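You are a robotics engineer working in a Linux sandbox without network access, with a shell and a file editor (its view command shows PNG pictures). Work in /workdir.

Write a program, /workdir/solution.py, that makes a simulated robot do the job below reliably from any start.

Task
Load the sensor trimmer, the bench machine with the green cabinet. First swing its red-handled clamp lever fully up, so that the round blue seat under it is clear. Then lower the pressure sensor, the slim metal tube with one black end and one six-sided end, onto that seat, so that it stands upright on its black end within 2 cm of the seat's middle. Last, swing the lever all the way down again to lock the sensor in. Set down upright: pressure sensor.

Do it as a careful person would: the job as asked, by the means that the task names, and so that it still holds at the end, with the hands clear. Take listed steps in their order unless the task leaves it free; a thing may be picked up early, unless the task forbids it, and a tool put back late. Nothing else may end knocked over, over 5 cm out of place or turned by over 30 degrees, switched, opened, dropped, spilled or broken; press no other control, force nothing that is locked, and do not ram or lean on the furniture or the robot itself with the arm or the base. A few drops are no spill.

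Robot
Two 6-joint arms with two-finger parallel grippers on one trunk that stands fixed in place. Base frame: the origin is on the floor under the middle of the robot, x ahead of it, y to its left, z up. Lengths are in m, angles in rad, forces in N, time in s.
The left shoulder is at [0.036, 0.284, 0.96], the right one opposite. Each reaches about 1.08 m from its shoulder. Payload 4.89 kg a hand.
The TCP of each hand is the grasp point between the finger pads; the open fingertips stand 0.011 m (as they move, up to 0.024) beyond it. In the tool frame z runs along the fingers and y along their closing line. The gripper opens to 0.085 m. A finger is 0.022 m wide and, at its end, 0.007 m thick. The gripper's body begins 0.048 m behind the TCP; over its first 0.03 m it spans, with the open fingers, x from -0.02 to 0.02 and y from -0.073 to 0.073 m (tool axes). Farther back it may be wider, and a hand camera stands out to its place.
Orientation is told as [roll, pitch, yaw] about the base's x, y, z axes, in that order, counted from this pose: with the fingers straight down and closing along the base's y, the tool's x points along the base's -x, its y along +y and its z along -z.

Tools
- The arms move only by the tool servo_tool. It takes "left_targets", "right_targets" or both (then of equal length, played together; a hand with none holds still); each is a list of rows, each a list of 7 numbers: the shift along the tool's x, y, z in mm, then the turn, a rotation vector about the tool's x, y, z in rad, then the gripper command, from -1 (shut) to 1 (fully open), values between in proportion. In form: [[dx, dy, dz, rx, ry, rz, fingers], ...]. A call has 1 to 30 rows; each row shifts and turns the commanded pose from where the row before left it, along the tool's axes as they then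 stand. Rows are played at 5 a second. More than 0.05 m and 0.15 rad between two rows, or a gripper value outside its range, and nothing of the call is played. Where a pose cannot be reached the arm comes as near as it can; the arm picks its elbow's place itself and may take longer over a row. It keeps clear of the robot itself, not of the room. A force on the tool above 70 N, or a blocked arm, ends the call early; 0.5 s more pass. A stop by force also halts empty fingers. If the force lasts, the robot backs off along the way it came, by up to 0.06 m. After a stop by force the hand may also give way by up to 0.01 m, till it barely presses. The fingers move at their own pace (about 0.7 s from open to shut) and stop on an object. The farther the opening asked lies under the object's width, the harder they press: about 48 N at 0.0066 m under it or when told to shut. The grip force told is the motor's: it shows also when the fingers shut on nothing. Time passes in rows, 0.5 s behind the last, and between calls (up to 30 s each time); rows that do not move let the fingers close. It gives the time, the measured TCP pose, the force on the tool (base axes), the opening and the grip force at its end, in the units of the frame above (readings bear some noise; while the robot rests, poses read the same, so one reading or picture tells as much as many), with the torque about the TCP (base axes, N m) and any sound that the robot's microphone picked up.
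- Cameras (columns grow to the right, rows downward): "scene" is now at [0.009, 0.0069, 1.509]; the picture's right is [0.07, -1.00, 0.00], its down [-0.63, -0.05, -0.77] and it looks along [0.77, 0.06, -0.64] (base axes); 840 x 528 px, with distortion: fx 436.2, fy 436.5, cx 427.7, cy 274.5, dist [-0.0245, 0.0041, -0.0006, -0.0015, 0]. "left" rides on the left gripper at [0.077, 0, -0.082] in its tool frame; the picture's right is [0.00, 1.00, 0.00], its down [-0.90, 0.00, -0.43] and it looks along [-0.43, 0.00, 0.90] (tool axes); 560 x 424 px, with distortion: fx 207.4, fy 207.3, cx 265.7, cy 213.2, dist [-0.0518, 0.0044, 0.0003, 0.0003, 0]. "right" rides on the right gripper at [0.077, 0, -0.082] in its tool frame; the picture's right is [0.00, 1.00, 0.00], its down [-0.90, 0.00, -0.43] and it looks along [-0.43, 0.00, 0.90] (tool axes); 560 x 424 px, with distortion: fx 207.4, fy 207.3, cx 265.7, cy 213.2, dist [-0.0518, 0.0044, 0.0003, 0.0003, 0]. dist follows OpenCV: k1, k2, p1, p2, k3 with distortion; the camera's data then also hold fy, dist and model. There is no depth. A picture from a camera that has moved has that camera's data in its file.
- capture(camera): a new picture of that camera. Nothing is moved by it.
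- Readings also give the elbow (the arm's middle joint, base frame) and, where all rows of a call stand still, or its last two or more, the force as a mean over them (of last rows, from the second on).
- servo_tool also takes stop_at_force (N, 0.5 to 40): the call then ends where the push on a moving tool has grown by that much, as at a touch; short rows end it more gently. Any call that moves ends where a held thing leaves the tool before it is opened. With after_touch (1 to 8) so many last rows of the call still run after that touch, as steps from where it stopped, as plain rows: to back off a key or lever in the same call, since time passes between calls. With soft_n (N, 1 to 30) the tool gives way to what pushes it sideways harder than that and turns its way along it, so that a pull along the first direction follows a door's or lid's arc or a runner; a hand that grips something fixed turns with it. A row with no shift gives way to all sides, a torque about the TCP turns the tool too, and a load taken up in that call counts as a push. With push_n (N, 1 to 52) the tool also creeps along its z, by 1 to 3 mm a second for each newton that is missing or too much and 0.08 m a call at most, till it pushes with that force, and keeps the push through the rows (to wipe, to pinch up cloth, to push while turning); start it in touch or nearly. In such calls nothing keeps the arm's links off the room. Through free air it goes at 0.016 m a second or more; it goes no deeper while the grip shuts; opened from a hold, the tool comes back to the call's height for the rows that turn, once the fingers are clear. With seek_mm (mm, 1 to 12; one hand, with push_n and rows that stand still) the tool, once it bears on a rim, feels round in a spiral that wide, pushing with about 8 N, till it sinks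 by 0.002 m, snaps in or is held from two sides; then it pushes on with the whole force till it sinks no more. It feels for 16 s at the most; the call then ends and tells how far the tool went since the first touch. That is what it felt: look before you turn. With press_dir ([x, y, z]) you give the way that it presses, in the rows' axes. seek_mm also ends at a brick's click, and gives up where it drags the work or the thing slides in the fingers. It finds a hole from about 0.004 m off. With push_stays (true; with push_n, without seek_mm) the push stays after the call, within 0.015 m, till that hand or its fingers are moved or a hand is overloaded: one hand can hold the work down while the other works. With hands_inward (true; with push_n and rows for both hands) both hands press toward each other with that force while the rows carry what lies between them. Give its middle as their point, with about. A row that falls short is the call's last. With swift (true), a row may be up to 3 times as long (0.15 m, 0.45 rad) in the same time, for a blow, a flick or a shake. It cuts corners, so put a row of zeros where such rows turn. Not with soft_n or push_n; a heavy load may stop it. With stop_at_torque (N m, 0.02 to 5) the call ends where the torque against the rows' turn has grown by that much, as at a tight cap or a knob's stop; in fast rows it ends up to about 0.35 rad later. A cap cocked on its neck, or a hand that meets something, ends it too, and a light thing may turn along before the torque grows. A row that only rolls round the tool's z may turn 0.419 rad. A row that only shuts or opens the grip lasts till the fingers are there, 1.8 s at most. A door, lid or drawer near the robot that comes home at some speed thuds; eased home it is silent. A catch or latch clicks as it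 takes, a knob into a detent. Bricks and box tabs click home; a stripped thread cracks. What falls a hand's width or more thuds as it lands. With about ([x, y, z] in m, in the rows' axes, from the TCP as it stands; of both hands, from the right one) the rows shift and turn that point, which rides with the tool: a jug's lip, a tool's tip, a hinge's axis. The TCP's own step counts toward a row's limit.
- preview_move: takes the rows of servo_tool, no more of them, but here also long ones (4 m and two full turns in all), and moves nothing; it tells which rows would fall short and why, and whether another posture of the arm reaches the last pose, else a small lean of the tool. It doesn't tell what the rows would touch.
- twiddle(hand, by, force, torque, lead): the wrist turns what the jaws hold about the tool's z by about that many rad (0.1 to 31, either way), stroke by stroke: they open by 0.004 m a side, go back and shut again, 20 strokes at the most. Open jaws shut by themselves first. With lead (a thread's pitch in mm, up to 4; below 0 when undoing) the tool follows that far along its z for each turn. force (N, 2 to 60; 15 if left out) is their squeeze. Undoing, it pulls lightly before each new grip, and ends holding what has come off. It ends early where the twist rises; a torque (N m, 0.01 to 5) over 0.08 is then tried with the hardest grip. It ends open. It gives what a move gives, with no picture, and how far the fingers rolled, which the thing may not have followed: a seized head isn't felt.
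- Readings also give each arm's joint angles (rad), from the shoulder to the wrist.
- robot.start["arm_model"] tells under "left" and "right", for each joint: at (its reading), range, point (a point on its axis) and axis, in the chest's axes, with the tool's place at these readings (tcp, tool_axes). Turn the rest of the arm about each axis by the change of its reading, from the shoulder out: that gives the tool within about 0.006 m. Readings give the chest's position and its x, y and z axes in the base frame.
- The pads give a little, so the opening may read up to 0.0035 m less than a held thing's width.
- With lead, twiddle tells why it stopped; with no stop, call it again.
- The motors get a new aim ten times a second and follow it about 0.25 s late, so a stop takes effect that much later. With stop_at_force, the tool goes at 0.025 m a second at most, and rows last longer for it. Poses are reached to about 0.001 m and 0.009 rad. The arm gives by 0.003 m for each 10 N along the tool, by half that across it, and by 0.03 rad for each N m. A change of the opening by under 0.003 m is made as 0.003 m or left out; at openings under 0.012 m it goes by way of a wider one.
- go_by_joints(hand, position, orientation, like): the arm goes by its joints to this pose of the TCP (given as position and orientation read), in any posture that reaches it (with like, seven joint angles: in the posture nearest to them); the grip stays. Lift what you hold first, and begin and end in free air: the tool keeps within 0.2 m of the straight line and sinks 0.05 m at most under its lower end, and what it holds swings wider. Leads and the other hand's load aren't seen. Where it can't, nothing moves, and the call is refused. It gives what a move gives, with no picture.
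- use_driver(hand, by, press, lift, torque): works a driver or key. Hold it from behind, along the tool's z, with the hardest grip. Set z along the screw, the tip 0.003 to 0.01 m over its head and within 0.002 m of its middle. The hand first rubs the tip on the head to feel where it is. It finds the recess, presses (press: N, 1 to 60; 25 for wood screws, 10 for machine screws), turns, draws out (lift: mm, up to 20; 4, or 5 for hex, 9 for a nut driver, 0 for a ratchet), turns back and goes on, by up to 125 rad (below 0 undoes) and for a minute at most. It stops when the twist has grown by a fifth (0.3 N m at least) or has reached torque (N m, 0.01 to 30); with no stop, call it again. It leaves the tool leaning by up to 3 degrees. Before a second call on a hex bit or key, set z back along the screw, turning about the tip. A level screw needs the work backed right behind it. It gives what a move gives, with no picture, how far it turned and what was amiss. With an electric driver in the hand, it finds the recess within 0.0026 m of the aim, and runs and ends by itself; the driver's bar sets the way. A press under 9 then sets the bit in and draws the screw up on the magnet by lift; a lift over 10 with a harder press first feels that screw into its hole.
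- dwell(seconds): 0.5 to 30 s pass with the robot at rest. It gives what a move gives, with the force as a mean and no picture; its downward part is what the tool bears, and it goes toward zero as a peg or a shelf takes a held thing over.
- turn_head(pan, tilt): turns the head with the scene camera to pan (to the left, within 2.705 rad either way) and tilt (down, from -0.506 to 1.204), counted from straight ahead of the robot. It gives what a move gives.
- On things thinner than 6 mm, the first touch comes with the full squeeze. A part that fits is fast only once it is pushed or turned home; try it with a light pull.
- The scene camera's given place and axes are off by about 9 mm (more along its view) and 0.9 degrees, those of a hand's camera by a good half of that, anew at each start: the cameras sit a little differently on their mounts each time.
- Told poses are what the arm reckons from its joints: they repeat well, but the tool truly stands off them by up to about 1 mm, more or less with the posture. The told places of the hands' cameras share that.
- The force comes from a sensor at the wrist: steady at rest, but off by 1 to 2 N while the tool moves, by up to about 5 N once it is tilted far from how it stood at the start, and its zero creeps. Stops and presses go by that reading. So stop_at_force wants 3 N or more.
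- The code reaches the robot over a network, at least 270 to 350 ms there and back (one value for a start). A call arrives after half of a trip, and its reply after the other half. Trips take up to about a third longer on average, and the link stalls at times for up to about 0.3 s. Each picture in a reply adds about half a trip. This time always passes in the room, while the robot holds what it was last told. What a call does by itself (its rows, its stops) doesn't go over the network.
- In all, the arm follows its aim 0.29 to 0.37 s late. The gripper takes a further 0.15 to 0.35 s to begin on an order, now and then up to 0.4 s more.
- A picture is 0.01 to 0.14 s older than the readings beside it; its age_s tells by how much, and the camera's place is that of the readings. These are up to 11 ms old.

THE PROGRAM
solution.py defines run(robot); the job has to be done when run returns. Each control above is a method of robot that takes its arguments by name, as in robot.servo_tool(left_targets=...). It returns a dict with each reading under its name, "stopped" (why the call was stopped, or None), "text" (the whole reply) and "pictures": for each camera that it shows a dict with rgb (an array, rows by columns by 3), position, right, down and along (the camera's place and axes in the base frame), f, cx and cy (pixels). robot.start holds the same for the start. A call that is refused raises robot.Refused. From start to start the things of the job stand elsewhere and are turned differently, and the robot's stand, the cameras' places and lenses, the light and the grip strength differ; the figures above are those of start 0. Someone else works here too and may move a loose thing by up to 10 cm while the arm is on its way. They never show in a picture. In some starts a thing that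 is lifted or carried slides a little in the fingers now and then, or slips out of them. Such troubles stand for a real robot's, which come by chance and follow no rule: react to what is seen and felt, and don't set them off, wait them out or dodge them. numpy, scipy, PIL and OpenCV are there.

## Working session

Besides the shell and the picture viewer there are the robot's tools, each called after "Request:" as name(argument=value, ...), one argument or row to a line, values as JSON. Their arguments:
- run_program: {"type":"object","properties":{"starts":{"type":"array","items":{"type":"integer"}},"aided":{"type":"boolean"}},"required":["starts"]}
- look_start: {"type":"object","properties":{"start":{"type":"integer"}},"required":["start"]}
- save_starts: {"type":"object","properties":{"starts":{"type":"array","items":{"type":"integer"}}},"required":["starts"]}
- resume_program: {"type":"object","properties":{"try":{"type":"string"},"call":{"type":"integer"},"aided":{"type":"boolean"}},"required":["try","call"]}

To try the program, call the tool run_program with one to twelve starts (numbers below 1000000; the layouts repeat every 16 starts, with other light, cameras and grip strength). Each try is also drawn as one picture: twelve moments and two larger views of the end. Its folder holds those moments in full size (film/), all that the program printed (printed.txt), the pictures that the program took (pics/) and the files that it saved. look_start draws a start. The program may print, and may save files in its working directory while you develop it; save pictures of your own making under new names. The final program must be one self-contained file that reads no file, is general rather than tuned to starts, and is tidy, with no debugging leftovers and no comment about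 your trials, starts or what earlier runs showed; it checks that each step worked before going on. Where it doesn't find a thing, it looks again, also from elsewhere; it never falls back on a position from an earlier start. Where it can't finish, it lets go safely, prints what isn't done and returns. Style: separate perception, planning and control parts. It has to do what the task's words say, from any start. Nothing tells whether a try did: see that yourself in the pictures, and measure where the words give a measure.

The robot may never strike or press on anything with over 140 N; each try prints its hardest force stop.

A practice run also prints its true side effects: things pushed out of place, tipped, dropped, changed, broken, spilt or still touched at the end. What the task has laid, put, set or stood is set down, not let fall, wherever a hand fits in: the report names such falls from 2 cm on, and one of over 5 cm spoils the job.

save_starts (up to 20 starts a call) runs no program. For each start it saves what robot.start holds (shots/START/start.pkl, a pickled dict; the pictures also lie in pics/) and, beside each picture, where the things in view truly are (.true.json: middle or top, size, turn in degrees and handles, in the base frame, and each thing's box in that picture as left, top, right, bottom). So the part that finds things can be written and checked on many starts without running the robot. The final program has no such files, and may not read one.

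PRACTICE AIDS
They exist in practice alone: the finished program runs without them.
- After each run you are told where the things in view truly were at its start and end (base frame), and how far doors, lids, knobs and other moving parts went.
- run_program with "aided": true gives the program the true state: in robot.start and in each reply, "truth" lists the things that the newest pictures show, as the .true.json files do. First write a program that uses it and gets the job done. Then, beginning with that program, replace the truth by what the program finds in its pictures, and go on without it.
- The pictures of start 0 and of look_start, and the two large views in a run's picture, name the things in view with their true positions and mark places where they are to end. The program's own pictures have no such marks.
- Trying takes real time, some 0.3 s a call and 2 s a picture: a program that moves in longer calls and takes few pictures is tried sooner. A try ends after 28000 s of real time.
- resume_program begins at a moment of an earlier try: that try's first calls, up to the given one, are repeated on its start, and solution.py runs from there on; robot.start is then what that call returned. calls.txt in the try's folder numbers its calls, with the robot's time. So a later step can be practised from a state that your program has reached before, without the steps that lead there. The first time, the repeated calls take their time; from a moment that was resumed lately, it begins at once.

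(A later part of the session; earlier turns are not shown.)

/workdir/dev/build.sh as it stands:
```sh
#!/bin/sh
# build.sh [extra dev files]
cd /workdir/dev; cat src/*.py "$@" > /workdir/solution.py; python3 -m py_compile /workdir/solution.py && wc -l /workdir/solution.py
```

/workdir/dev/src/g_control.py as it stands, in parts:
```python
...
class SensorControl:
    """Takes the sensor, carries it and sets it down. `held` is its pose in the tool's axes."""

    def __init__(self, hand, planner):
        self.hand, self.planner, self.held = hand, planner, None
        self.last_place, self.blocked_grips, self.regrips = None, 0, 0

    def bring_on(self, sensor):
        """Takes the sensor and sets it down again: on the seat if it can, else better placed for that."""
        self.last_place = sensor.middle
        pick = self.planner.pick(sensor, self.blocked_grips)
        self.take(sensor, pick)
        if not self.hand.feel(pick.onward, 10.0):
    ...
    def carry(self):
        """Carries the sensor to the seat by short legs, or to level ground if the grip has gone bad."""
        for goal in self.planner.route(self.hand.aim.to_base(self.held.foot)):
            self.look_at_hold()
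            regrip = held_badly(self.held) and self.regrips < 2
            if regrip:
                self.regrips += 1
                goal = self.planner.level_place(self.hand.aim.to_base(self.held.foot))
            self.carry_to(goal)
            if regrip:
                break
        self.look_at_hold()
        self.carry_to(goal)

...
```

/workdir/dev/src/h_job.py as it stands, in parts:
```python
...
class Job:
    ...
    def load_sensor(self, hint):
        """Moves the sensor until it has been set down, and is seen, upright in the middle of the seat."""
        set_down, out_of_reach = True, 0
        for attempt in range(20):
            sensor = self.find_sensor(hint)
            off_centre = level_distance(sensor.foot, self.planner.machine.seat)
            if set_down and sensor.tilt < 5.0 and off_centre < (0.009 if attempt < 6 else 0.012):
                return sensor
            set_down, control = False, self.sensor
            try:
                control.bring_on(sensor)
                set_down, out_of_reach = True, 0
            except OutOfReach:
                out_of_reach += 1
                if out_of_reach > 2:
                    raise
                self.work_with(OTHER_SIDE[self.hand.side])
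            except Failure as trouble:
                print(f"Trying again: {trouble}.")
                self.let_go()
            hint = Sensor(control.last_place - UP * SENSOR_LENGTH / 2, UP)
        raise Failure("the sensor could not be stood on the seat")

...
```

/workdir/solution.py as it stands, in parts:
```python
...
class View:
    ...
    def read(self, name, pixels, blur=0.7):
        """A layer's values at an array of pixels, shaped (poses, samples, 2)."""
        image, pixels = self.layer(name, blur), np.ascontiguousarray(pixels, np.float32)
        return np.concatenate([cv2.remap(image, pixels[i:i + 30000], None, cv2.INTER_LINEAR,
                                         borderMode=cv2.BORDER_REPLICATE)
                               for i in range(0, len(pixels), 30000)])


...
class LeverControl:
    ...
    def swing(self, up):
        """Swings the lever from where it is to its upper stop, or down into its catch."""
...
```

```bash
cd /workdir && python - <<'E'
import glob,re
v=[]
for f in sorted(glob.glob('runs/*/log.txt')):
    for l in open(f):
        m=re.match(r'\d+ \d+s swing(/lead)? 11 .*\| L (\S+)',l)
        if m: v.append((float(m[2]),f[5:-8])); break
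v.sort(); print(len(v), v[:5], v[-3:])
E
dev/build.sh && cp solution.py dev/old/solution_v4.py && diff dev/old/solution_v3.py solution.py | grep -c '^[<>]'; grep -n "truth\|open(\|imwrite\|pickle" solution.py; python -m pyflakes solution.py 2>&1 | head
```

```text
61 [(28.2, '012_start19'), (28.3, '031_start5003'), (28.4, '009_start6'), (28.5, '010_start17'), (28.5, '019_start17')] [(29.8, '019_start46'), (29.9, '019_start42'), (30.0, '026_start57')]
1608 /workdir/solution.py
53
python3.13: No module named pyflakes
```

Request:
run_program(
  starts=[400,401,402,403,404,405,406,407],
)

```text
start 400: the program ran to its end; ended at 513 s after 277 calls; force stops 0; side effects: none; picture: runs/032_start400/film.png
truly, at the start (base frame, m): sensor trimmer clamp lever middle [0.816, -0.034, 0.947], turned to -0.0 degrees (shut 0.0, open 88.0); pressure sensor middle [0.583, 0.172, 0.853], turned -113.0 degrees; sensor trimmer nest top [0.84, -0.034, 0.85], turned 0.0 degrees; motor capacitor middle [0.552, 0.38, 0.86], turned -90.0 degrees; motor capacitor middle [0.552, 0.45, 0.86], turned -90.0 degrees
truly, at the end (base frame, m): sensor trimmer clamp lever middle [0.816, -0.034, 0.948], turned to 0.2 degrees (shut 0.0, open 88.0); pressure sensor middle [0.838, -0.034, 0.883], turned 68.0 degrees; sensor trimmer nest top [0.84, -0.034, 0.85], turned 0.0 degrees; tray for passed parts middle [0.69, -0.57, 0.845], turned -90.0 degrees; motor capacitor middle [0.552, 0.45, 0.86], turned -90.0 degrees; motor capacitor middle [0.552, 0.38, 0.86], turned -90.0 degrees
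truly, parts that move: sensor trimmer clamp lever turns from 0 (shut) to 88 (open) degrees: -0 at the start, -0 to 88 on the way, 0.2 at the end; capacitor meter start button slides from 0 (shut) to 5 (open) mm: -0 at the start, -0 to -0 on the way, -0 at the end; capacitor meter discharge button slides from 0 (shut) to 5 (open) mm: -0 at the start, -0 to -0 on the way, -0 at the end; sensor trimmer start button slides from 0 (shut) to 5 (open) mm: -0 at the start, -0 to -0 on the way, -0 at the end; sensor trimmer trim switch turns from 0 (shut) to 90 (open) degrees: 0 at the start, 0 to 0 on the way, 0 at the end; sensor trimmer power switch turns from 0 (shut) to 90 (open) degrees: -0 at the start, -0 to -0 on the way, -0 at the end; capacitor meter power switch turns from 0 (shut) to 90 (open) degrees: -0 at the start, -0 to -0 on the way, -0 at the end; electrical bench capacitors drawer slides from 0 (shut) to 363 (open) mm: 0 at the start, 0 to 0 on the way, 0 at the end
Trying again: the sensor is not in the fingers.
Trying again: the sensor is not in the fingers.
Trying again: the sensor is not in the fingers.
Trying again: the sensor is not in the fingers.
Done: the sensor stands on the seat and the lever is down.

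start 401: the program ran to its end; ended at 208 s after 117 calls; force stops 0; side effects: none; picture: runs/032_start401/film.png
truly, at the start (base frame, m): sensor trimmer clamp lever middle [0.866, 0.016, 0.947], turned to -0.0 degrees (shut 0.0, open 88.0); pressure sensor middle [0.645, -0.185, 0.853], turned 103.0 degrees; sensor trimmer nest top [0.89, 0.016, 0.85], turned 0.0 degrees
truly, at the end (base frame, m): sensor trimmer clamp lever middle [0.866, 0.016, 0.948], turned to 0.2 degrees (shut 0.0, open 88.0); pressure sensor middle [0.888, 0.014, 0.883], turned 110.0 degrees; sensor trimmer nest top [0.89, 0.016, 0.85], turned 0.0 degrees; motor capacitor middle [0.64, 0.482, 0.86], turned -90.0 degrees; motor capacitor middle [0.64, 0.552, 0.86], turned -90.0 degrees
truly, parts that move: sensor trimmer clamp lever turns from 0 (shut) to 88 (open) degrees: -0 at the start, -0 to 88 on the way, 0.2 at the end; capacitor meter start button slides from 0 (shut) to 5 (open) mm: -0 at the start, -0 to -0 on the way, -0 at the end; capacitor meter discharge button slides from 0 (shut) to 5 (open) mm: -0 at the start, -0 to -0 on the way, -0 at the end; sensor trimmer start button slides from 0 (shut) to 5 (open) mm: -0 at the start, -0 to -0 on the way, -0 at the end; sensor trimmer trim switch turns from 0 (shut) to 90 (open) degrees: 0 at the start, 0 to 0 on the way, 0 at the end; sensor trimmer power switch turns from 0 (shut) to 90 (open) degrees: -0 at the start, -0 to -0 on the way, -0 at the end; capacitor meter power switch turns from 0 (shut) to 90 (open) degrees: -0 at the start, -0 to -0 on the way, -0 at the end; electrical bench sensors drawer slides from 0 (shut) to 363 (open) mm: 0 at the start, 0 to 0 on the way, 0 at the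 end
Done: the sensor stands on the seat and the lever is down.

start 402: the program ran to its end; ended at 388 s after 207 calls; force stops 0; side effects: none; picture: runs/032_start402/film.png
truly, at the start (base frame, m): sensor trimmer clamp lever middle [0.816, 0.016, 0.947], turned to -0.0 degrees (shut 0.0, open 88.0); pressure sensor middle [0.593, 0.049, 0.853], turned -20.0 degrees; sensor trimmer nest top [0.84, 0.016, 0.85], turned 0.0 degrees
truly, at the end (base frame, m): sensor trimmer clamp lever middle [0.816, 0.016, 0.948], turned to 0.2 degrees (shut 0.0, open 88.0); pressure sensor middle [0.837, 0.017, 0.883], turned 23.0 degrees; sensor trimmer nest top [0.84, 0.016, 0.85], turned 0.0 degrees; tray for passed parts middle [0.69, -0.52, 0.845], turned -90.0 degrees; motor capacitor middle [0.549, 0.43, 0.86], turned -90.0 degrees; motor capacitor middle [0.549, 0.5, 0.86], turned -90.0 degrees
truly, parts that move: sensor trimmer clamp lever turns from 0 (shut) to 88 (open) degrees: -0 at the start, -0 to 88 on the way, 0.2 at the end; capacitor meter start button slides from 0 (shut) to 5 (open) mm: -0 at the start, -0 to -0 on the way, -0 at the end; capacitor meter discharge button slides from 0 (shut) to 5 (open) mm: -0 at the start, -0 to -0 on the way, -0 at the end; sensor trimmer start button slides from 0 (shut) to 5 (open) mm: -0 at the start, -0 to -0 on the way, -0 at the end; sensor trimmer trim switch turns from 0 (shut) to 90 (open) degrees: 0 at the start, 0 to 0 on the way, 0 at the end; sensor trimmer power switch turns from 0 (shut) to 90 (open) degrees: -0 at the start, -0 to -0 on the way, -0 at the end; capacitor meter power switch turns from 0 (shut) to 90 (open) degrees: -0 at the start, -0 to -0 on the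 way, -0 at the end; electrical bench sensors drawer slides from 0 (shut) to 363 (open) mm: 0 at the start, 0 to 0 on the way, 0 at the end
Trying again: the sensor is not in the fingers.
Done: the sensor stands on the seat and the lever is down.

start 403: the program ran to its end; ended at 607 s after 330 calls; force stops 0; side effects: none; picture: runs/032_start403/film.png
truly, at the start (base frame, m): sensor trimmer clamp lever middle [0.866, 0.066, 0.947], turned to -0.0 degrees (shut 0.0, open 88.0); pressure sensor middle [0.611, -0.162, 0.853], turned 108.0 degrees; sensor trimmer nest top [0.89, 0.066, 0.85], turned 0.0 degrees
truly, at the end (base frame, m): sensor trimmer clamp lever middle [0.866, 0.066, 0.948], turned to 0.2 degrees (shut 0.0, open 88.0); pressure sensor middle [0.883, 0.066, 0.883], turned 23.0 degrees; sensor trimmer nest top [0.89, 0.066, 0.85], turned 0.0 degrees; motor capacitor middle [0.64, 0.454, 0.86], turned -90.0 degrees; motor capacitor middle [0.64, 0.384, 0.86], turned -90.0 degrees; tray for passed parts middle [0.74, -0.47, 0.845], turned -90.0 degrees
truly, parts that move: sensor trimmer clamp lever turns from 0 (shut) to 88 (open) degrees: -0 at the start, -0 to 88 on the way, 0.2 at the end; capacitor meter start button slides from 0 (shut) to 5 (open) mm: -0 at the start, -0 to -0 on the way, -0 at the end; capacitor meter discharge button slides from 0 (shut) to 5 (open) mm: -0 at the start, -0 to -0 on the way, -0 at the end; sensor trimmer start button slides from 0 (shut) to 5 (open) mm: -0 at the start, -0 to -0 on the way, -0 at the end; sensor trimmer trim switch turns from 0 (shut) to 90 (open) degrees: 0 at the start, 0 to 0 on the way, 0 at the end; sensor trimmer power switch turns from 0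 (shut) to 90 (open) degrees: -0 at the start, -0 to -0 on the way, -0 at the end; capacitor meter power switch turns from 0 (shut) to 90 (open) degrees: -0 at the start, -0 to -0 on the way, -0 at the end; electrical bench sensors drawer slides from 0 (shut) to 363 (open) mm: 0 at the start, 0 to 0 on the way, 0 at the end
Trying again: the sensor is not in the fingers.
Trying again: the sensor is not in the fingers.
Trying again: the sensor is not in the fingers.
Done: the sensor stands on the seat and the lever is down.

start 404: the program ran to its end; ended at 243 s after 135 calls; force stops 0; side effects: none; picture: runs/032_start404/film.png
truly, at the start (base frame, m): sensor trimmer clamp lever middle [0.816, 0.016, 0.947], turned to -0.0 degrees (shut 0.0, open 88.0); pressure sensor middle [0.58, 0.076, 0.853], turned -78.0 degrees; sensor trimmer nest top [0.84, 0.016, 0.85], turned 0.0 degrees; sensor trimmer start button middle [0.73, -0.225, 0.849], slid to -0.0 (shut 0.0, open 0.005)
truly, at the end (base frame, m): sensor trimmer clamp lever middle [0.816, 0.016, 0.948], turned to 0.2 degrees (shut 0.0, open 88.0); pressure sensor middle [0.84, 0.014, 0.883], turned -68.0 degrees; sensor trimmer nest top [0.84, 0.016, 0.85], turned 0.0 degrees; tray for passed parts middle [0.69, -0.52, 0.845], turned -90.0 degrees
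truly, parts that move: sensor trimmer clamp lever turns from 0 (shut) to 88 (open) degrees: -0 at the start, -0 to 88 on the way, 0.2 at the end; sensor trimmer start button slides from 0 (shut) to 5 (open) mm: -0 at the start, -0 to -0 on the way, -0 at the end; capacitor meter start button slides from 0 (shut) to 5 (open) mm: -0 at the start, -0 to -0 on the way, -0 at the end; capacitor meter discharge button slides from 0 (shut) to 5 (open) mm: -0 at the start, -0 to -0 on the way, -0 at the end; sensor trimmer trim switch turns from 0 (shut) to 90 (open) degrees: 0 at the start, 0 to 0 on the way, 0 at the end; sensor trimmer power switch turns from 0 (shut) to 90 (open) degrees: -0 at the start, -0 to -0 on the way, -0 at the end; capacitor meter power switch turns from 0 (shut) to 90 (open) degrees: -0 at the start, -0 to -0 on the way, -0 at the end
Done: the sensor stands on the seat and the lever is down.

start 405: the program ran to its end; ended at 241 s after 163 calls; force stops 0; side effects: none; picture: runs/032_start405/film.png
truly, at the start (base frame, m): sensor trimmer clamp lever middle [0.816, 0.016, 0.947], turned to -0.0 degrees (shut 0.0, open 88.0); pressure sensor middle [0.568, -0.341, 0.853], turned 172.0 degrees; sensor trimmer nest top [0.84, 0.016, 0.85], turned 0.0 degrees; sensor trimmer start button middle [0.73, -0.225, 0.849], slid to -0.0 (shut 0.0, open 0.005)
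truly, at the end (base frame, m): sensor trimmer clamp lever middle [0.816, 0.016, 0.947], turned to 0.1 degrees (shut 0.0, open 88.0); pressure sensor middle [0.841, 0.016, 0.883], turned -114.0 degrees; sensor trimmer nest top [0.84, 0.016, 0.85], turned 0.0 degrees; tray for passed parts middle [0.69, -0.52, 0.845], turned -90.0 degrees
truly, parts that move: sensor trimmer clamp lever turns from 0 (shut) to 88 (open) degrees: -0 at the start, -0 to 88 on the way, 0.1 at the end; sensor trimmer start button slides from 0 (shut) to 5 (open) mm: -0 at the start, -0 to -0 on the way, -0 at the end; capacitor meter start button slides from 0 (shut) to 5 (open) mm: -0 at the start, -0 to -0 on the way, -0 at the end; capacitor meter discharge button slides from 0 (shut) to 5 (open) mm: -0 at the start, -0 to -0 on the way, -0 at the end; sensor trimmer trim switch turns from 0 (shut) to 90 (open) degrees: 0 at the start, 0 to 0 on the way, 0 at the end; sensor trimmer power switch turns from 0 (shut) to 90 (open) degrees: -0 at the start, -0 to -0 on the way, -0 at the end; capacitor meter power switch turns from 0 (shut) to 90 (open) degrees: -0 at the start, -0 to -0 on the way, -0 at the end; electrical bench sensors drawer slides from 0 (shut) to 363 (open) mm: 0 at the start, 0 to 0 on the way, 0 at the end
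Done: the sensor stands on the seat and the lever is down.

start 406: the program ran to its end; ended at 226 s after 121 calls; force stops 0; side effects: none; picture: runs/032_start406/film.png
truly, at the start (base frame, m): sensor trimmer clamp lever middle [0.866, -0.034, 0.947], turned to -0.0 degrees (shut 0.0, open 88.0); pressure sensor middle [0.614, -0.282, 0.853], turned 4.0 degrees; sensor trimmer nest top [0.89, -0.034, 0.85], turned 0.0 degrees
truly, at the end (base frame, m): sensor trimmer clamp lever middle [0.866, -0.034, 0.948], turned to 0.2 degrees (shut 0.0, open 88.0); pressure sensor middle [0.891, -0.035, 0.883], turned 20.0 degrees; sensor trimmer nest top [0.89, -0.034, 0.85], turned 0.0 degrees
truly, parts that move: sensor trimmer clamp lever turns from 0 (shut) to 88 (open) degrees: -0 at the start, -0 to 88 on the way, 0.2 at the end; capacitor meter start button slides from 0 (shut) to 5 (open) mm: -0 at the start, -0 to -0 on the way, -0 at the end; capacitor meter discharge button slides from 0 (shut) to 5 (open) mm: -0 at the start, -0 to -0 on the way, -0 at the end; sensor trimmer start button slides from 0 (shut) to 5 (open) mm: -0 at the start, -0 to -0 on the way, -0 at the end; sensor trimmer trim switch turns from 0 (shut) to 90 (open) degrees: 0 at the start, 0 to 0 on the way, 0 at the end; sensor trimmer power switch turns from 0 (shut) to 90 (open) degrees: -0 at the start, -0 to -0 on the way, -0 at the end; capacitor meter power switch turns from 0 (shut) to 90 (open) degrees: -0 at the start, -0 to -0 on the way, -0 at the end; electrical bench sensors drawer slides from 0 (shut) to 363 (open) mm: 0 at the start, 0 to 0 on the way, 0 at the end
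Done: the sensor stands on the seat and the lever is down.

start 407: the program ran to its end; ended at 243 s after 144 calls; force stops 0; side effects: none; picture: runs/032_start407/film.png
truly, at the start (base frame, m): sensor trimmer clamp lever middle [0.866, 0.016, 0.947], turned to -0.0 degrees (shut 0.0, open 88.0); pressure sensor middle [0.615, -0.202, 0.853], turned 55.0 degrees; sensor trimmer nest top [0.89, 0.016, 0.85], turned 0.0 degrees
truly, at the end (base frame, m): sensor trimmer clamp lever middle [0.866, 0.016, 0.948], turned to 0.2 degrees (shut 0.0, open 88.0); pressure sensor middle [0.89, 0.016, 0.883], turned 67.0 degrees; sensor trimmer nest top [0.89, 0.016, 0.85], turned 0.0 degrees; tray for passed parts middle [0.74, -0.52, 0.845], turned -90.0 degrees
truly, parts that move: sensor trimmer clamp lever turns from 0 (shut) to 88 (open) degrees: -0 at the start, -0 to 88 on the way, 0.2 at the end; capacitor meter start button slides from 0 (shut) to 5 (open) mm: -0 at the start, -0 to -0 on the way, -0 at the end; capacitor meter discharge button slides from 0 (shut) to 5 (open) mm: -0 at the start, -0 to -0 on the way, -0 at the end; sensor trimmer start button slides from 0 (shut) to 5 (open) mm: -0 at the start, -0 to -0 on the way, -0 at the end; sensor trimmer trim switch turns from 0 (shut) to 90 (open) degrees: 0 at the start, 0 to 0 on the way, 0 at the end; sensor trimmer power switch turns from 0 (shut) to 90 (open) degrees: -0 at the start, -0 to -0 on the way, -0 at the end; capacitor meter power switch turns from 0 (shut) to 90 (open) degrees: -0 at the start, -0 to -0 on the way, -0 at the end; electrical bench sensors drawer slides from 0 (shut) to 363 (open) mm: 0 at the start, 0 to 0 on the way, 0 at the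 end
Done: the sensor stands on the seat and the lever is down.
```

```bash
cd /workdir && cat > dev/sheet.py <<'E'
import sys,glob,os
from PIL import Image, ImageDraw
run,out,lo,hi=sys.argv[1],sys.argv[2],int(sys.argv[3]),int(sys.argv[4])
cols=int(sys.argv[5]) if len(sys.argv)>5 else 8; w=1760//cols
fs=[f for f in sorted(glob.glob(f'/workdir/runs/{run}/pics/*.png')) if lo<=int(os.path.basename(f)[:3])<=hi]
h=int(w*0.757); rows=(len(fs)+cols-1)//cols
S=Image.new('RGB',(cols*w,rows*h))
for i,f in enumerate(fs):
    im=Image.open(f).convert('RGB').crop((100,50,440,307)).resize((w,h))
    ImageDraw.Draw(im).text((3,3),os.path.basename(f)[:5],fill=(255,255,0))
    S.paste(im,((i%cols)*w,(i//cols)*h))
S.save(out); print(out,len(fs))
E
python dev/sheet.py 032_start400 /tmp/a.png 57 999 9; python dev/sheet.py 032_start403 /tmp/b.png 57 999 10;  python dev/sheet.py 032_start402 /tmp/c.png 57 999 9
```

```text
/tmp/a.png 55
/tmp/b.png 65
/tmp/c.png 36
```

View /tmp/a.png

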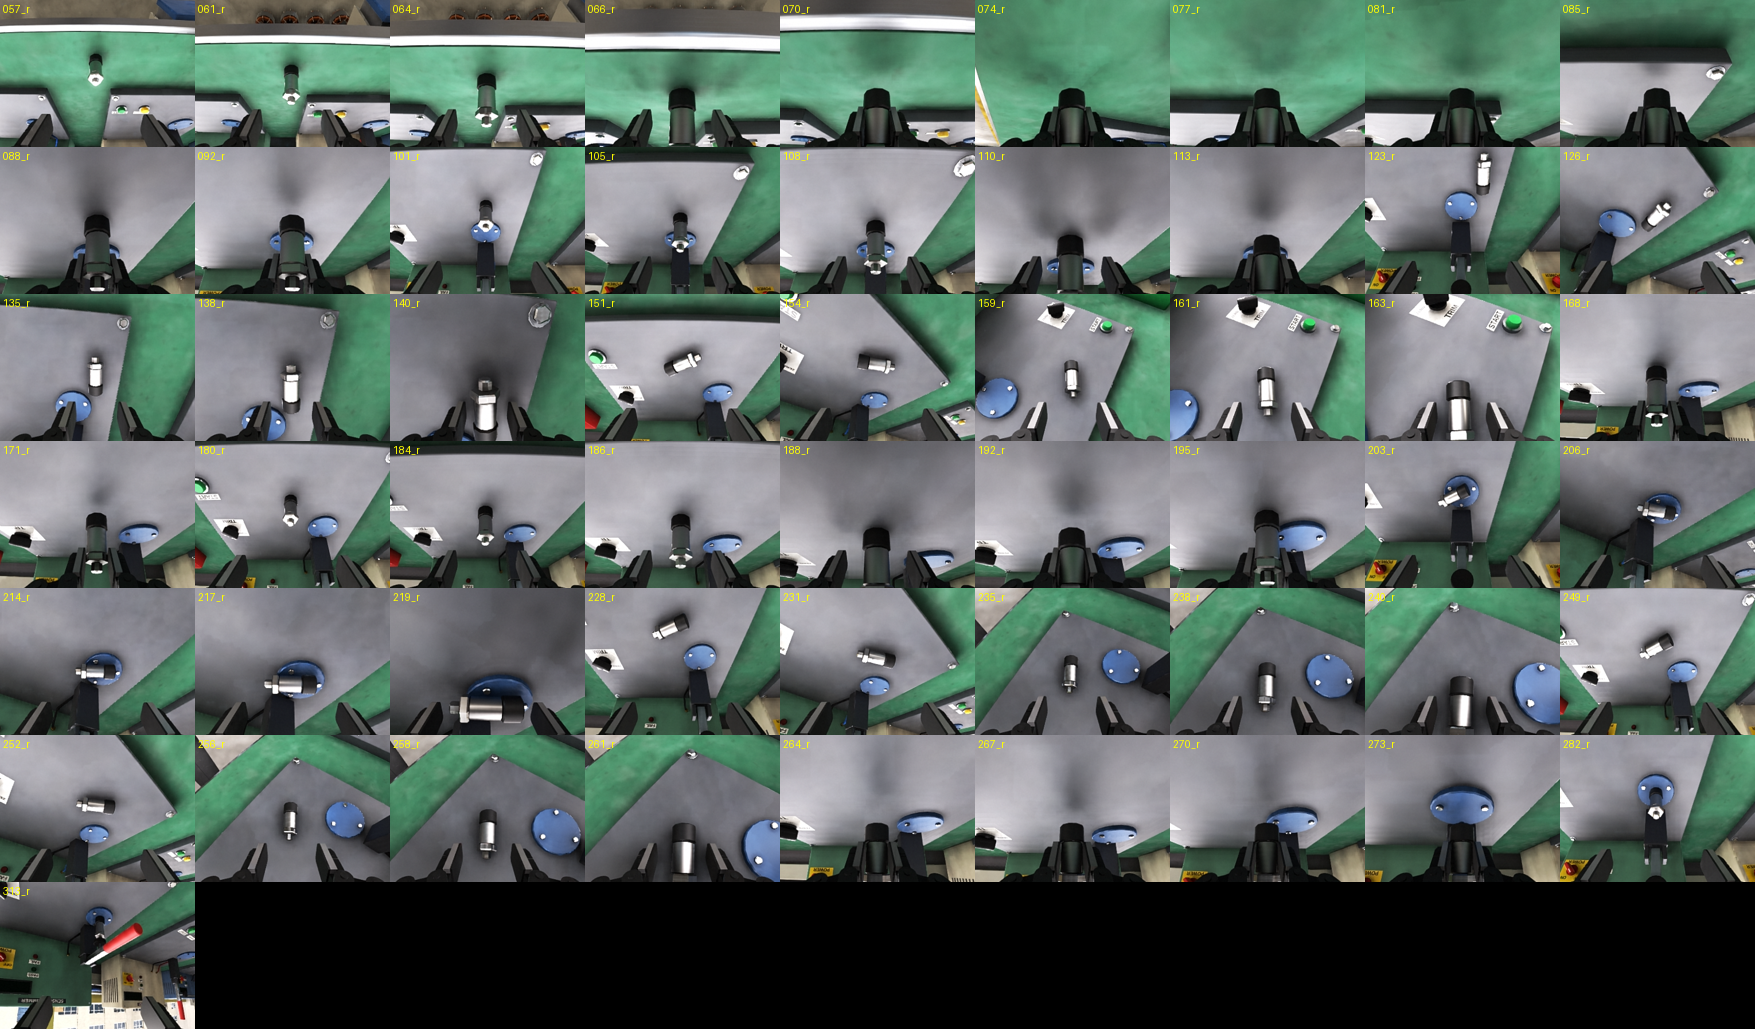

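View /tmp/b.png

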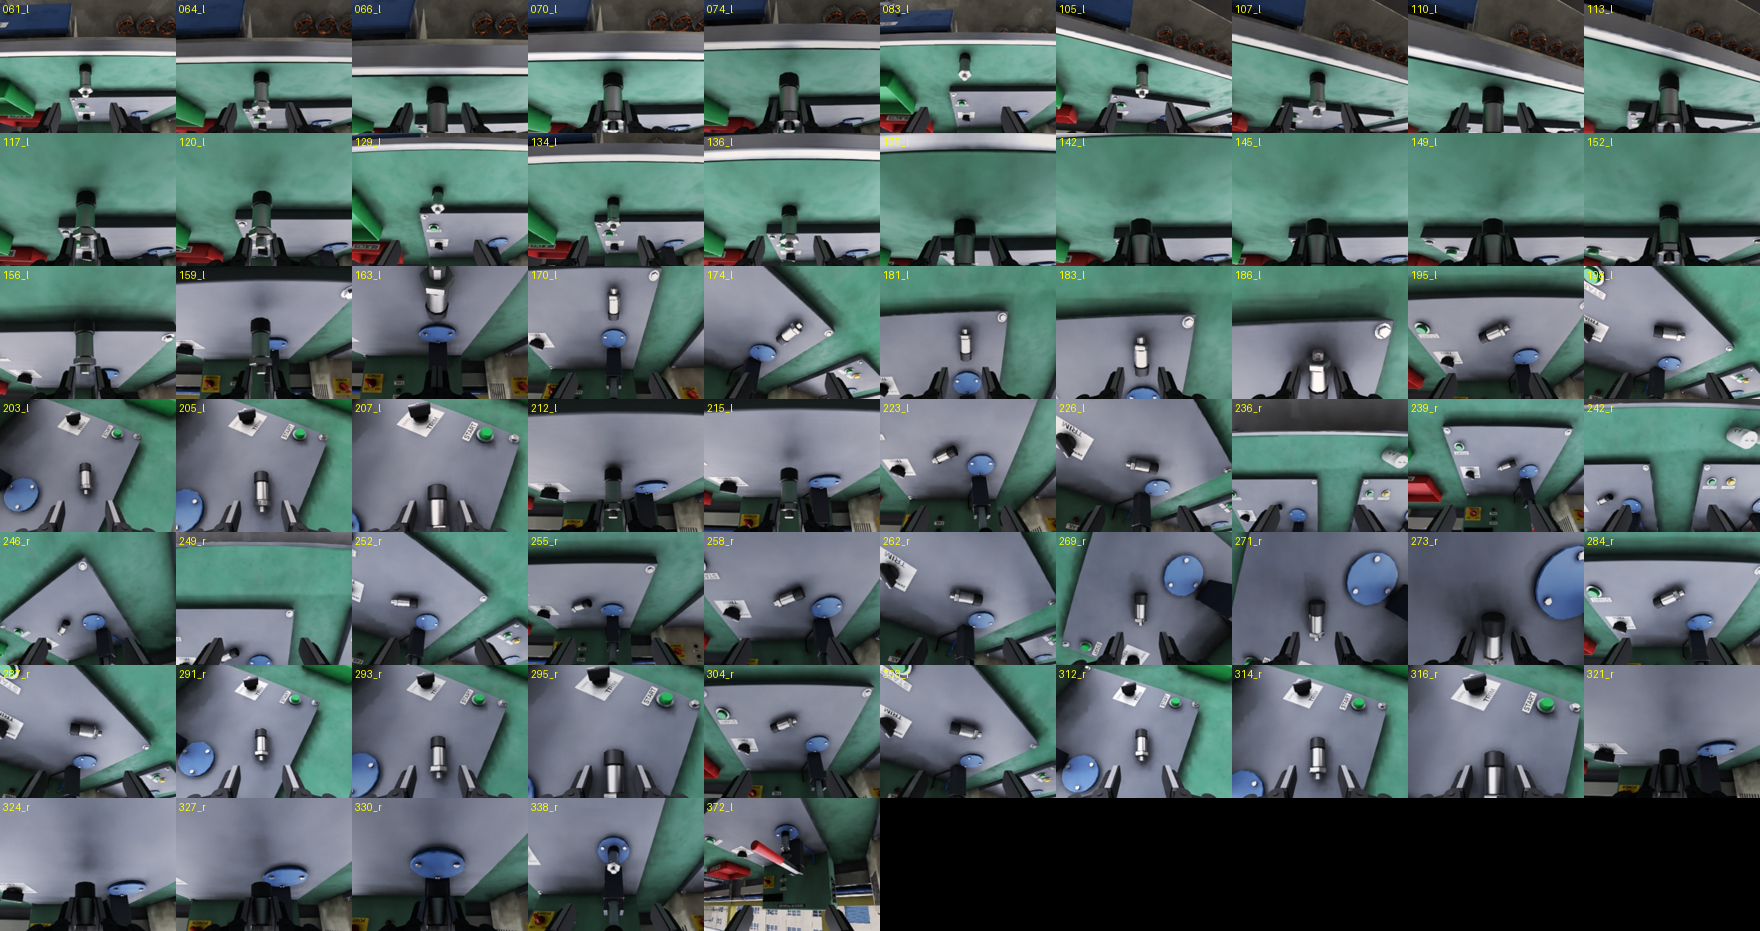

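```bash
cd /workdir && sed -n '/def standing_picks/,/^# Control/p' solution.py; sed -n '/^def fit_held/,/^# Planning/p' solution.py; grep -n "HELD_CLEARLY\|^CERTAIN\|^LIKELY\|^POSSIBLE" solution.py | head
```

```text
    def standing_picks(self, sensor):
        for yaw, lean, height, opening in itertools.product(GRIP_YAWS, (35.0, 30.0), (0.036, 0.044), (0.060, 0.044)):
            grip = Pose.leaning(sensor.at(height), lean, self.machine.yaw + yaw)
            yield Pick(grip, opening, (grip.shifted(CARRY_HEIGHT * UP),), True)

    def raising_picks(self, sensor):
        """Grips on a lying sensor from over its six-sided end; a quarter turn then stands it up."""
        rise = 90.0 - sensor.tilt
        for lean, opening, yaw in itertools.product((-45.0, -52.0), (0.050, 0.038), (0.0, -30.0, 30.0)):
            grip = Pose.leaning(sensor.at(0.041) + 0.015 * UP, lean + rise, heading_of(sensor.axis))
            lifted = grip.shifted(0.045 * UP)
            upright = Pose.leaning(lifted.position, lean + 90.0, self.machine.yaw + yaw)
            yield Pick(grip, opening, (lifted, upright), True)

    def raising_places(self):
        """Lying poses on the free part of the plate from which a raising grip takes the sensor."""
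        middle = self.machine.to_base([-0.10, -0.09, PLATE_TOP + SENSOR_RADIUS])
        places = [Sensor(middle - axis * SENSOR_LENGTH / 2, axis)
                  for axis in direction(self.machine.yaw + np.array([120.0, -120.0, 90.0, -90.0]))]
        return [place for place in places
                if any(self.pick_doubt(pick) == 0 for pick in itertools.islice(self.raising_picks(place), 3))]

    def turning_picks(self, sensor):
        """Grips from above that lay a lying sensor where, and as, a raising grip can take it."""
        places = self.raising_places()
        for (along, offsets, width, opening), lean in itertools.product(TURNING_GRIPS, (0.0, 18.0, 35.0, -25.0)):
            beyond = (0.008 - 0.011 * abs(np.sin(np.radians(lean)))) / np.cos(np.radians(lean))
            in_tool = np.array([0.0, 0.0, finger_tip(width) - beyond])
            for offset, place in itertools.product(offsets, places):
                start, end = sensor.at(along), place.at(along)
                level = max(start[2], end[2]) + 0.030
                grip = Pose.placing(in_tool, start, lean, wrapped(heading_of(sensor.axis) + offset))
                over = Pose.placing(in_tool, [*end[:2], level], lean, wrapped(heading_of(place.axis) + offset))
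                yield Pick(grip, opening, (grip.shifted((level - start[2]) * UP), over), False)

    def pick_doubt(self, pick):
        """The doubt about the space that a pick needs; infinite where it does not fit at all."""
        stand_off, carried = pick.grip.backed(STAND_OFF), steps_along(pick.grip, pick.onward, 0.03, 12.0)
        way = (self.clearance(steps_along(stand_off, [pick.grip], 0.02), pick.opening) > 0.002
               and self.clearance(carried, 2 * SENSOR_RADIUS) > 0.002
               and self.way_to(stand_off, [pick.grip, *pick.onward, pick.onward[-1].backed(RETREAT)]))
        if not way:
            return np.inf
        return self.doubt([*way, pick.grip, *pick.onward], [pick.grip.backed(0.03), pick.grip, *carried], pick.opening)

    def pick(self, sensor, skip=0):
        """The first pick in space seen to be free (after `skip` others), else the least doubtful."""
        picks = (itertools.chain(self.raising_picks(sensor), self.turning_picks(sensor))
                 if sensor.lying else self.standing_picks(sensor))
        best, least = None, np.inf
        for pick in picks:
            doubt = self.pick_doubt(pick)
            if doubt == 0 and skip == 0:
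                return pick
            skip -= doubt == 0
            if doubt < least:
                best, least = pick, doubt
        if best is None:
            raise OutOfReach("the hand cannot get at the sensor")
        return best

    def route(self, foot):
        """Points on the way to the seat: away from the bench's edge, along the plate's front, then in."""
        x, y, _ = self.machine.to_own(foot)
        lane = PLATE_X[0] - 0.05
        if self.machine.ground(foot) < self.machine.seat[2] + PLATE_TOP - 0.001:
            corners = [(min(x, lane), y), (lane, np.clip(y, PLATE_Y[0] - 0.04, PLATE_Y[1] + 0.08)),
                       (lane, np.clip(y, -0.08, 0.03)), (-0.07, 0.0)]
        else:
            corners = [(min(x, -0.07), np.clip(y, -0.08, 0.03))] if np.hypot(x, y) > 0.06 else []
        points = [np.array([x, y])]
        for corner in np.array([*corners, (0.0, 0.0)]):
            count = int(np.ceil(np.linalg.norm(corner - points[-1]) / 0.08))
            points += list(np.linspace(points[-1], corner, count + 1)[1:])
        return [self.machine.to_base([*point, 0.0]) for point in points[1:] or points]

    def highest_near(self, points, radius):
        """The height of the highest thing of the trimmer or the bench, but the post, round some points."""
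        round_them = (points[:, None] + radius * np.r_[direction(np.arange(0, 360, 30)), [np.zeros(3)]]).reshape(-1, 3)
        x, y, _ = self.machine.to_own(round_them).T
        tops = [high[2] for low, high in CONTROLS
                if np.any((x > low[0]) & (x < high[0]) & (y > low[1]) & (y < high[1]))]
        return max([self.machine.ground(round_them).max(), *(self.machine.seat[2] + top for top in tops)])

    def level_place(self, foot):
        """The nearest place with level ground all round it, to stand the sensor on for a new grip."""
        for radius, heading in itertools.product(np.arange(0.0, 0.1, 0.01), (180, 0, 135, -135, 90, -90)):
            place = foot + radius * direction(self.machine.yaw + heading)
            lowest = self.machine.ground(place + 0.03 * direction(np.arange(0, 360, 30))).min()
            if self.highest_near(place[None], 0.03) - lowest < 0.001:
                return place
        return foot

    def carrying(self, held, goal):
        """Poses that bring the held sensor upright, to its carrying height, and over the goal."""
        aim = self.hand.aim
        foot = aim.to_base(held.foot)
        height = self.highest_near(np.linspace(foot, goal, 8), 0.018) + CARRY_HEIGHT
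        doubtful = []
        for share, yaw in itertools.product((1.0, 0.5, 0.0), self.machine.yaw + GRIP_YAWS):
            lean = aim.lean + share * (np.clip(upright_lean(held), 15.0, 48.0) - aim.lean)
            way = [Pose.placing(held.foot, [*foot[:2], height], lean, aim.yaw),
                   Pose.placing(held.foot, [*goal[:2], height], lean, yaw)]
            poses = steps_along(way[0], way[1:], 0.03, 12.0)
            if self.clearance(poses, 2 * SENSOR_RADIUS) > 0.002 and self.arm_fits(way):
                doubt = self.doubt(way, poses, 2 * SENSOR_RADIUS)
                if doubt > 0:
                    doubtful.append((doubt, way))
                elif self.hand.can_follow(way):
                    return way
        for _, way in sorted(doubtful, key=lambda entry: entry[0]):
            if self.hand.can_follow(way):
                return way
        raise Failure("there is no clear way to carry the sensor")


def squared_by_fingers(held):
    """The pose (tool axes) that the closing fingers give the sensor: centred, and square to the pads."""
    axis = unit(held.axis * ([1, 0, 1] if abs(held.axis[1]) < 0.7 else [0, 1, 0]))
    return Sensor(held.middle * [1, 0, 1] - axis * SENSOR_LENGTH / 2, axis)


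def upright_lean(held):
    """The hand's lean at which the held sensor is upright."""
    return float(np.degrees(np.arctan2(-held.axis[0], -held.axis[2])))


def held_badly(held):
    """Whether the sensor has slid or tipped so far in the fingers that it wants a new grip."""
    return -held.foot @ held.axis > 0.052 or not 24.0 < upright_lean(held) < 49.0


# ----------------------------------------------------------------------------
# Control
def fit_held(view, pose, held):
    """Where the sensor sits between the fingers now; `held` (tool axes) is where it sat before."""
    along = held.axis
    across = np.cross([0.0, 1.0, 0.0], along)

    def poses(rows):
        tilt = np.radians(rows[:, 3:])
        axes = np.cos(tilt) * along + np.sin(tilt) * across
        middles = held.middle + rows[:, :3] @ np.array([along, across, [0.0, 1.0, 0.0]])
        return middles - axes * SENSOR_LENGTH / 2, axes

    def score(rows, slack):
        feet, axes = poses(rows)
        signs = SensorSigns(view, pose.to_base(feet), axes @ pose.axes.T, slack)
        return np.c_[signs.edges(), signs.bands()] @ HELD_WEIGHTS

    rows = np.array(list(itertools.product(np.arange(-0.036, 0.021, 0.002), np.arange(-0.021, 0.022, 0.003),
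                                           [0.0], np.arange(-30.0, 31.0, 5.0))))
    starts = [np.zeros(4), *rows[np.argsort(-score(rows, 1.6))[:3]]]
    row, value = max((climb(lambda tried: score(tried, 1.0), start, [0.001, 0.002, 0.001, 2.0], 3)
                      for start in starts), key=lambda result: result[1])
    feet, axes = poses(row[None])
    return Sensor(feet[0], axes[0], value)


# ----------------------------------------------------------------------------
# Planning
591:HELD_CLEARLY = 3.5
1353:            if seen.score > HELD_CLEARLY:
```

View /tmp/c.png

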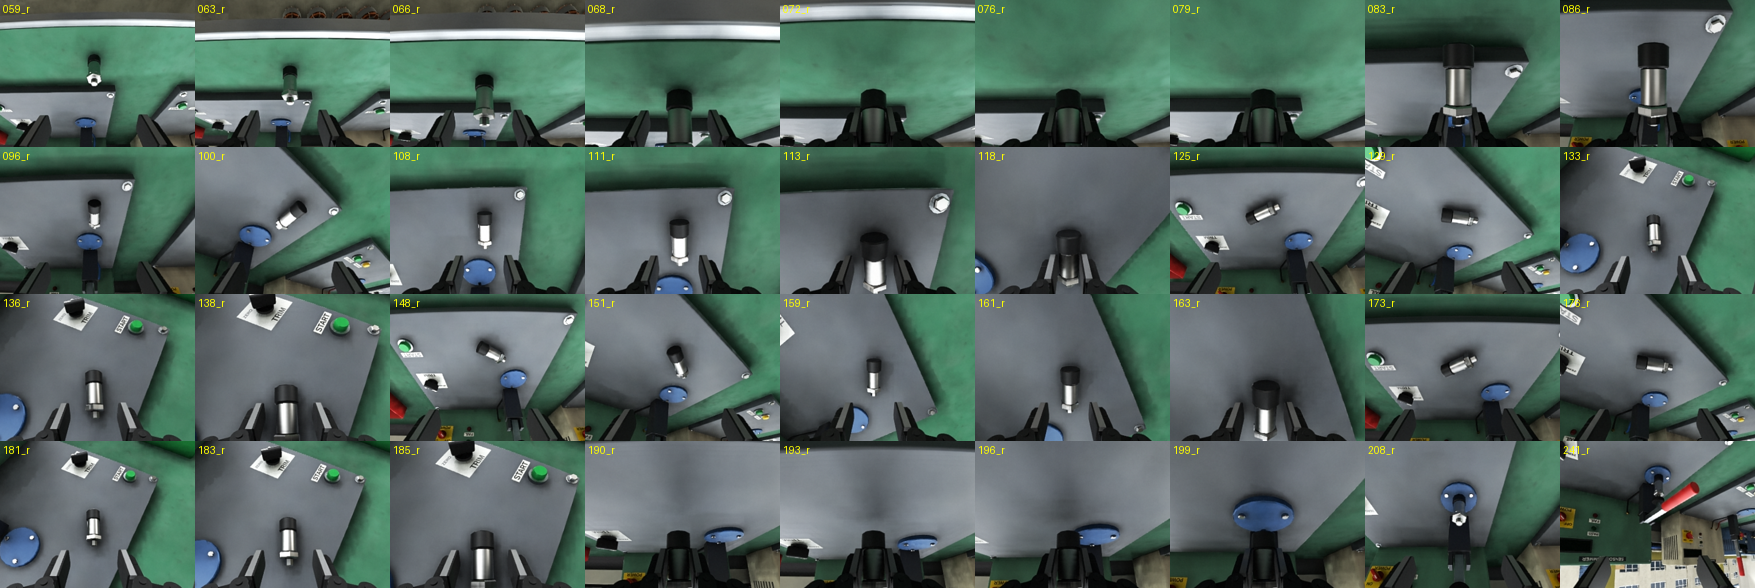

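```bash
cd /workdir && python - <<'E'
def sub(path, old, new):
    s=open(path).read(); assert s.count(old)==1,(path,old,s.count(old)); open(path,'w').write(s.replace(old,new))
C='dev/src/g_control.py'; J='dev/src/h_job.py'
sub(C,"self.regrips < 2","self.regrips < self.MOST_REGRIPS")
sub(C,'''`held` is its pose in the tool's axes."""
''','''`held` is its pose in the tool's axes."""

    MOST_REGRIPS = 10
''')
sub(J,"for attempt in range(20):","for attempt in range(30):")
E
dev/build.sh && cp solution.py dev/old/solution_v5.py && diff dev/old/solution_v4.py solution.py
```

```text
1610 /workdir/solution.py
1307a1308,1309
>     MOST_REGRIPS = 10
> 
1360c1362
<             regrip = held_badly(self.held) and self.regrips < 2
---
>             regrip = held_badly(self.held) and self.regrips < self.MOST_REGRIPS
1527c1529
<         for attempt in range(20):
---
>         for attempt in range(30):
```

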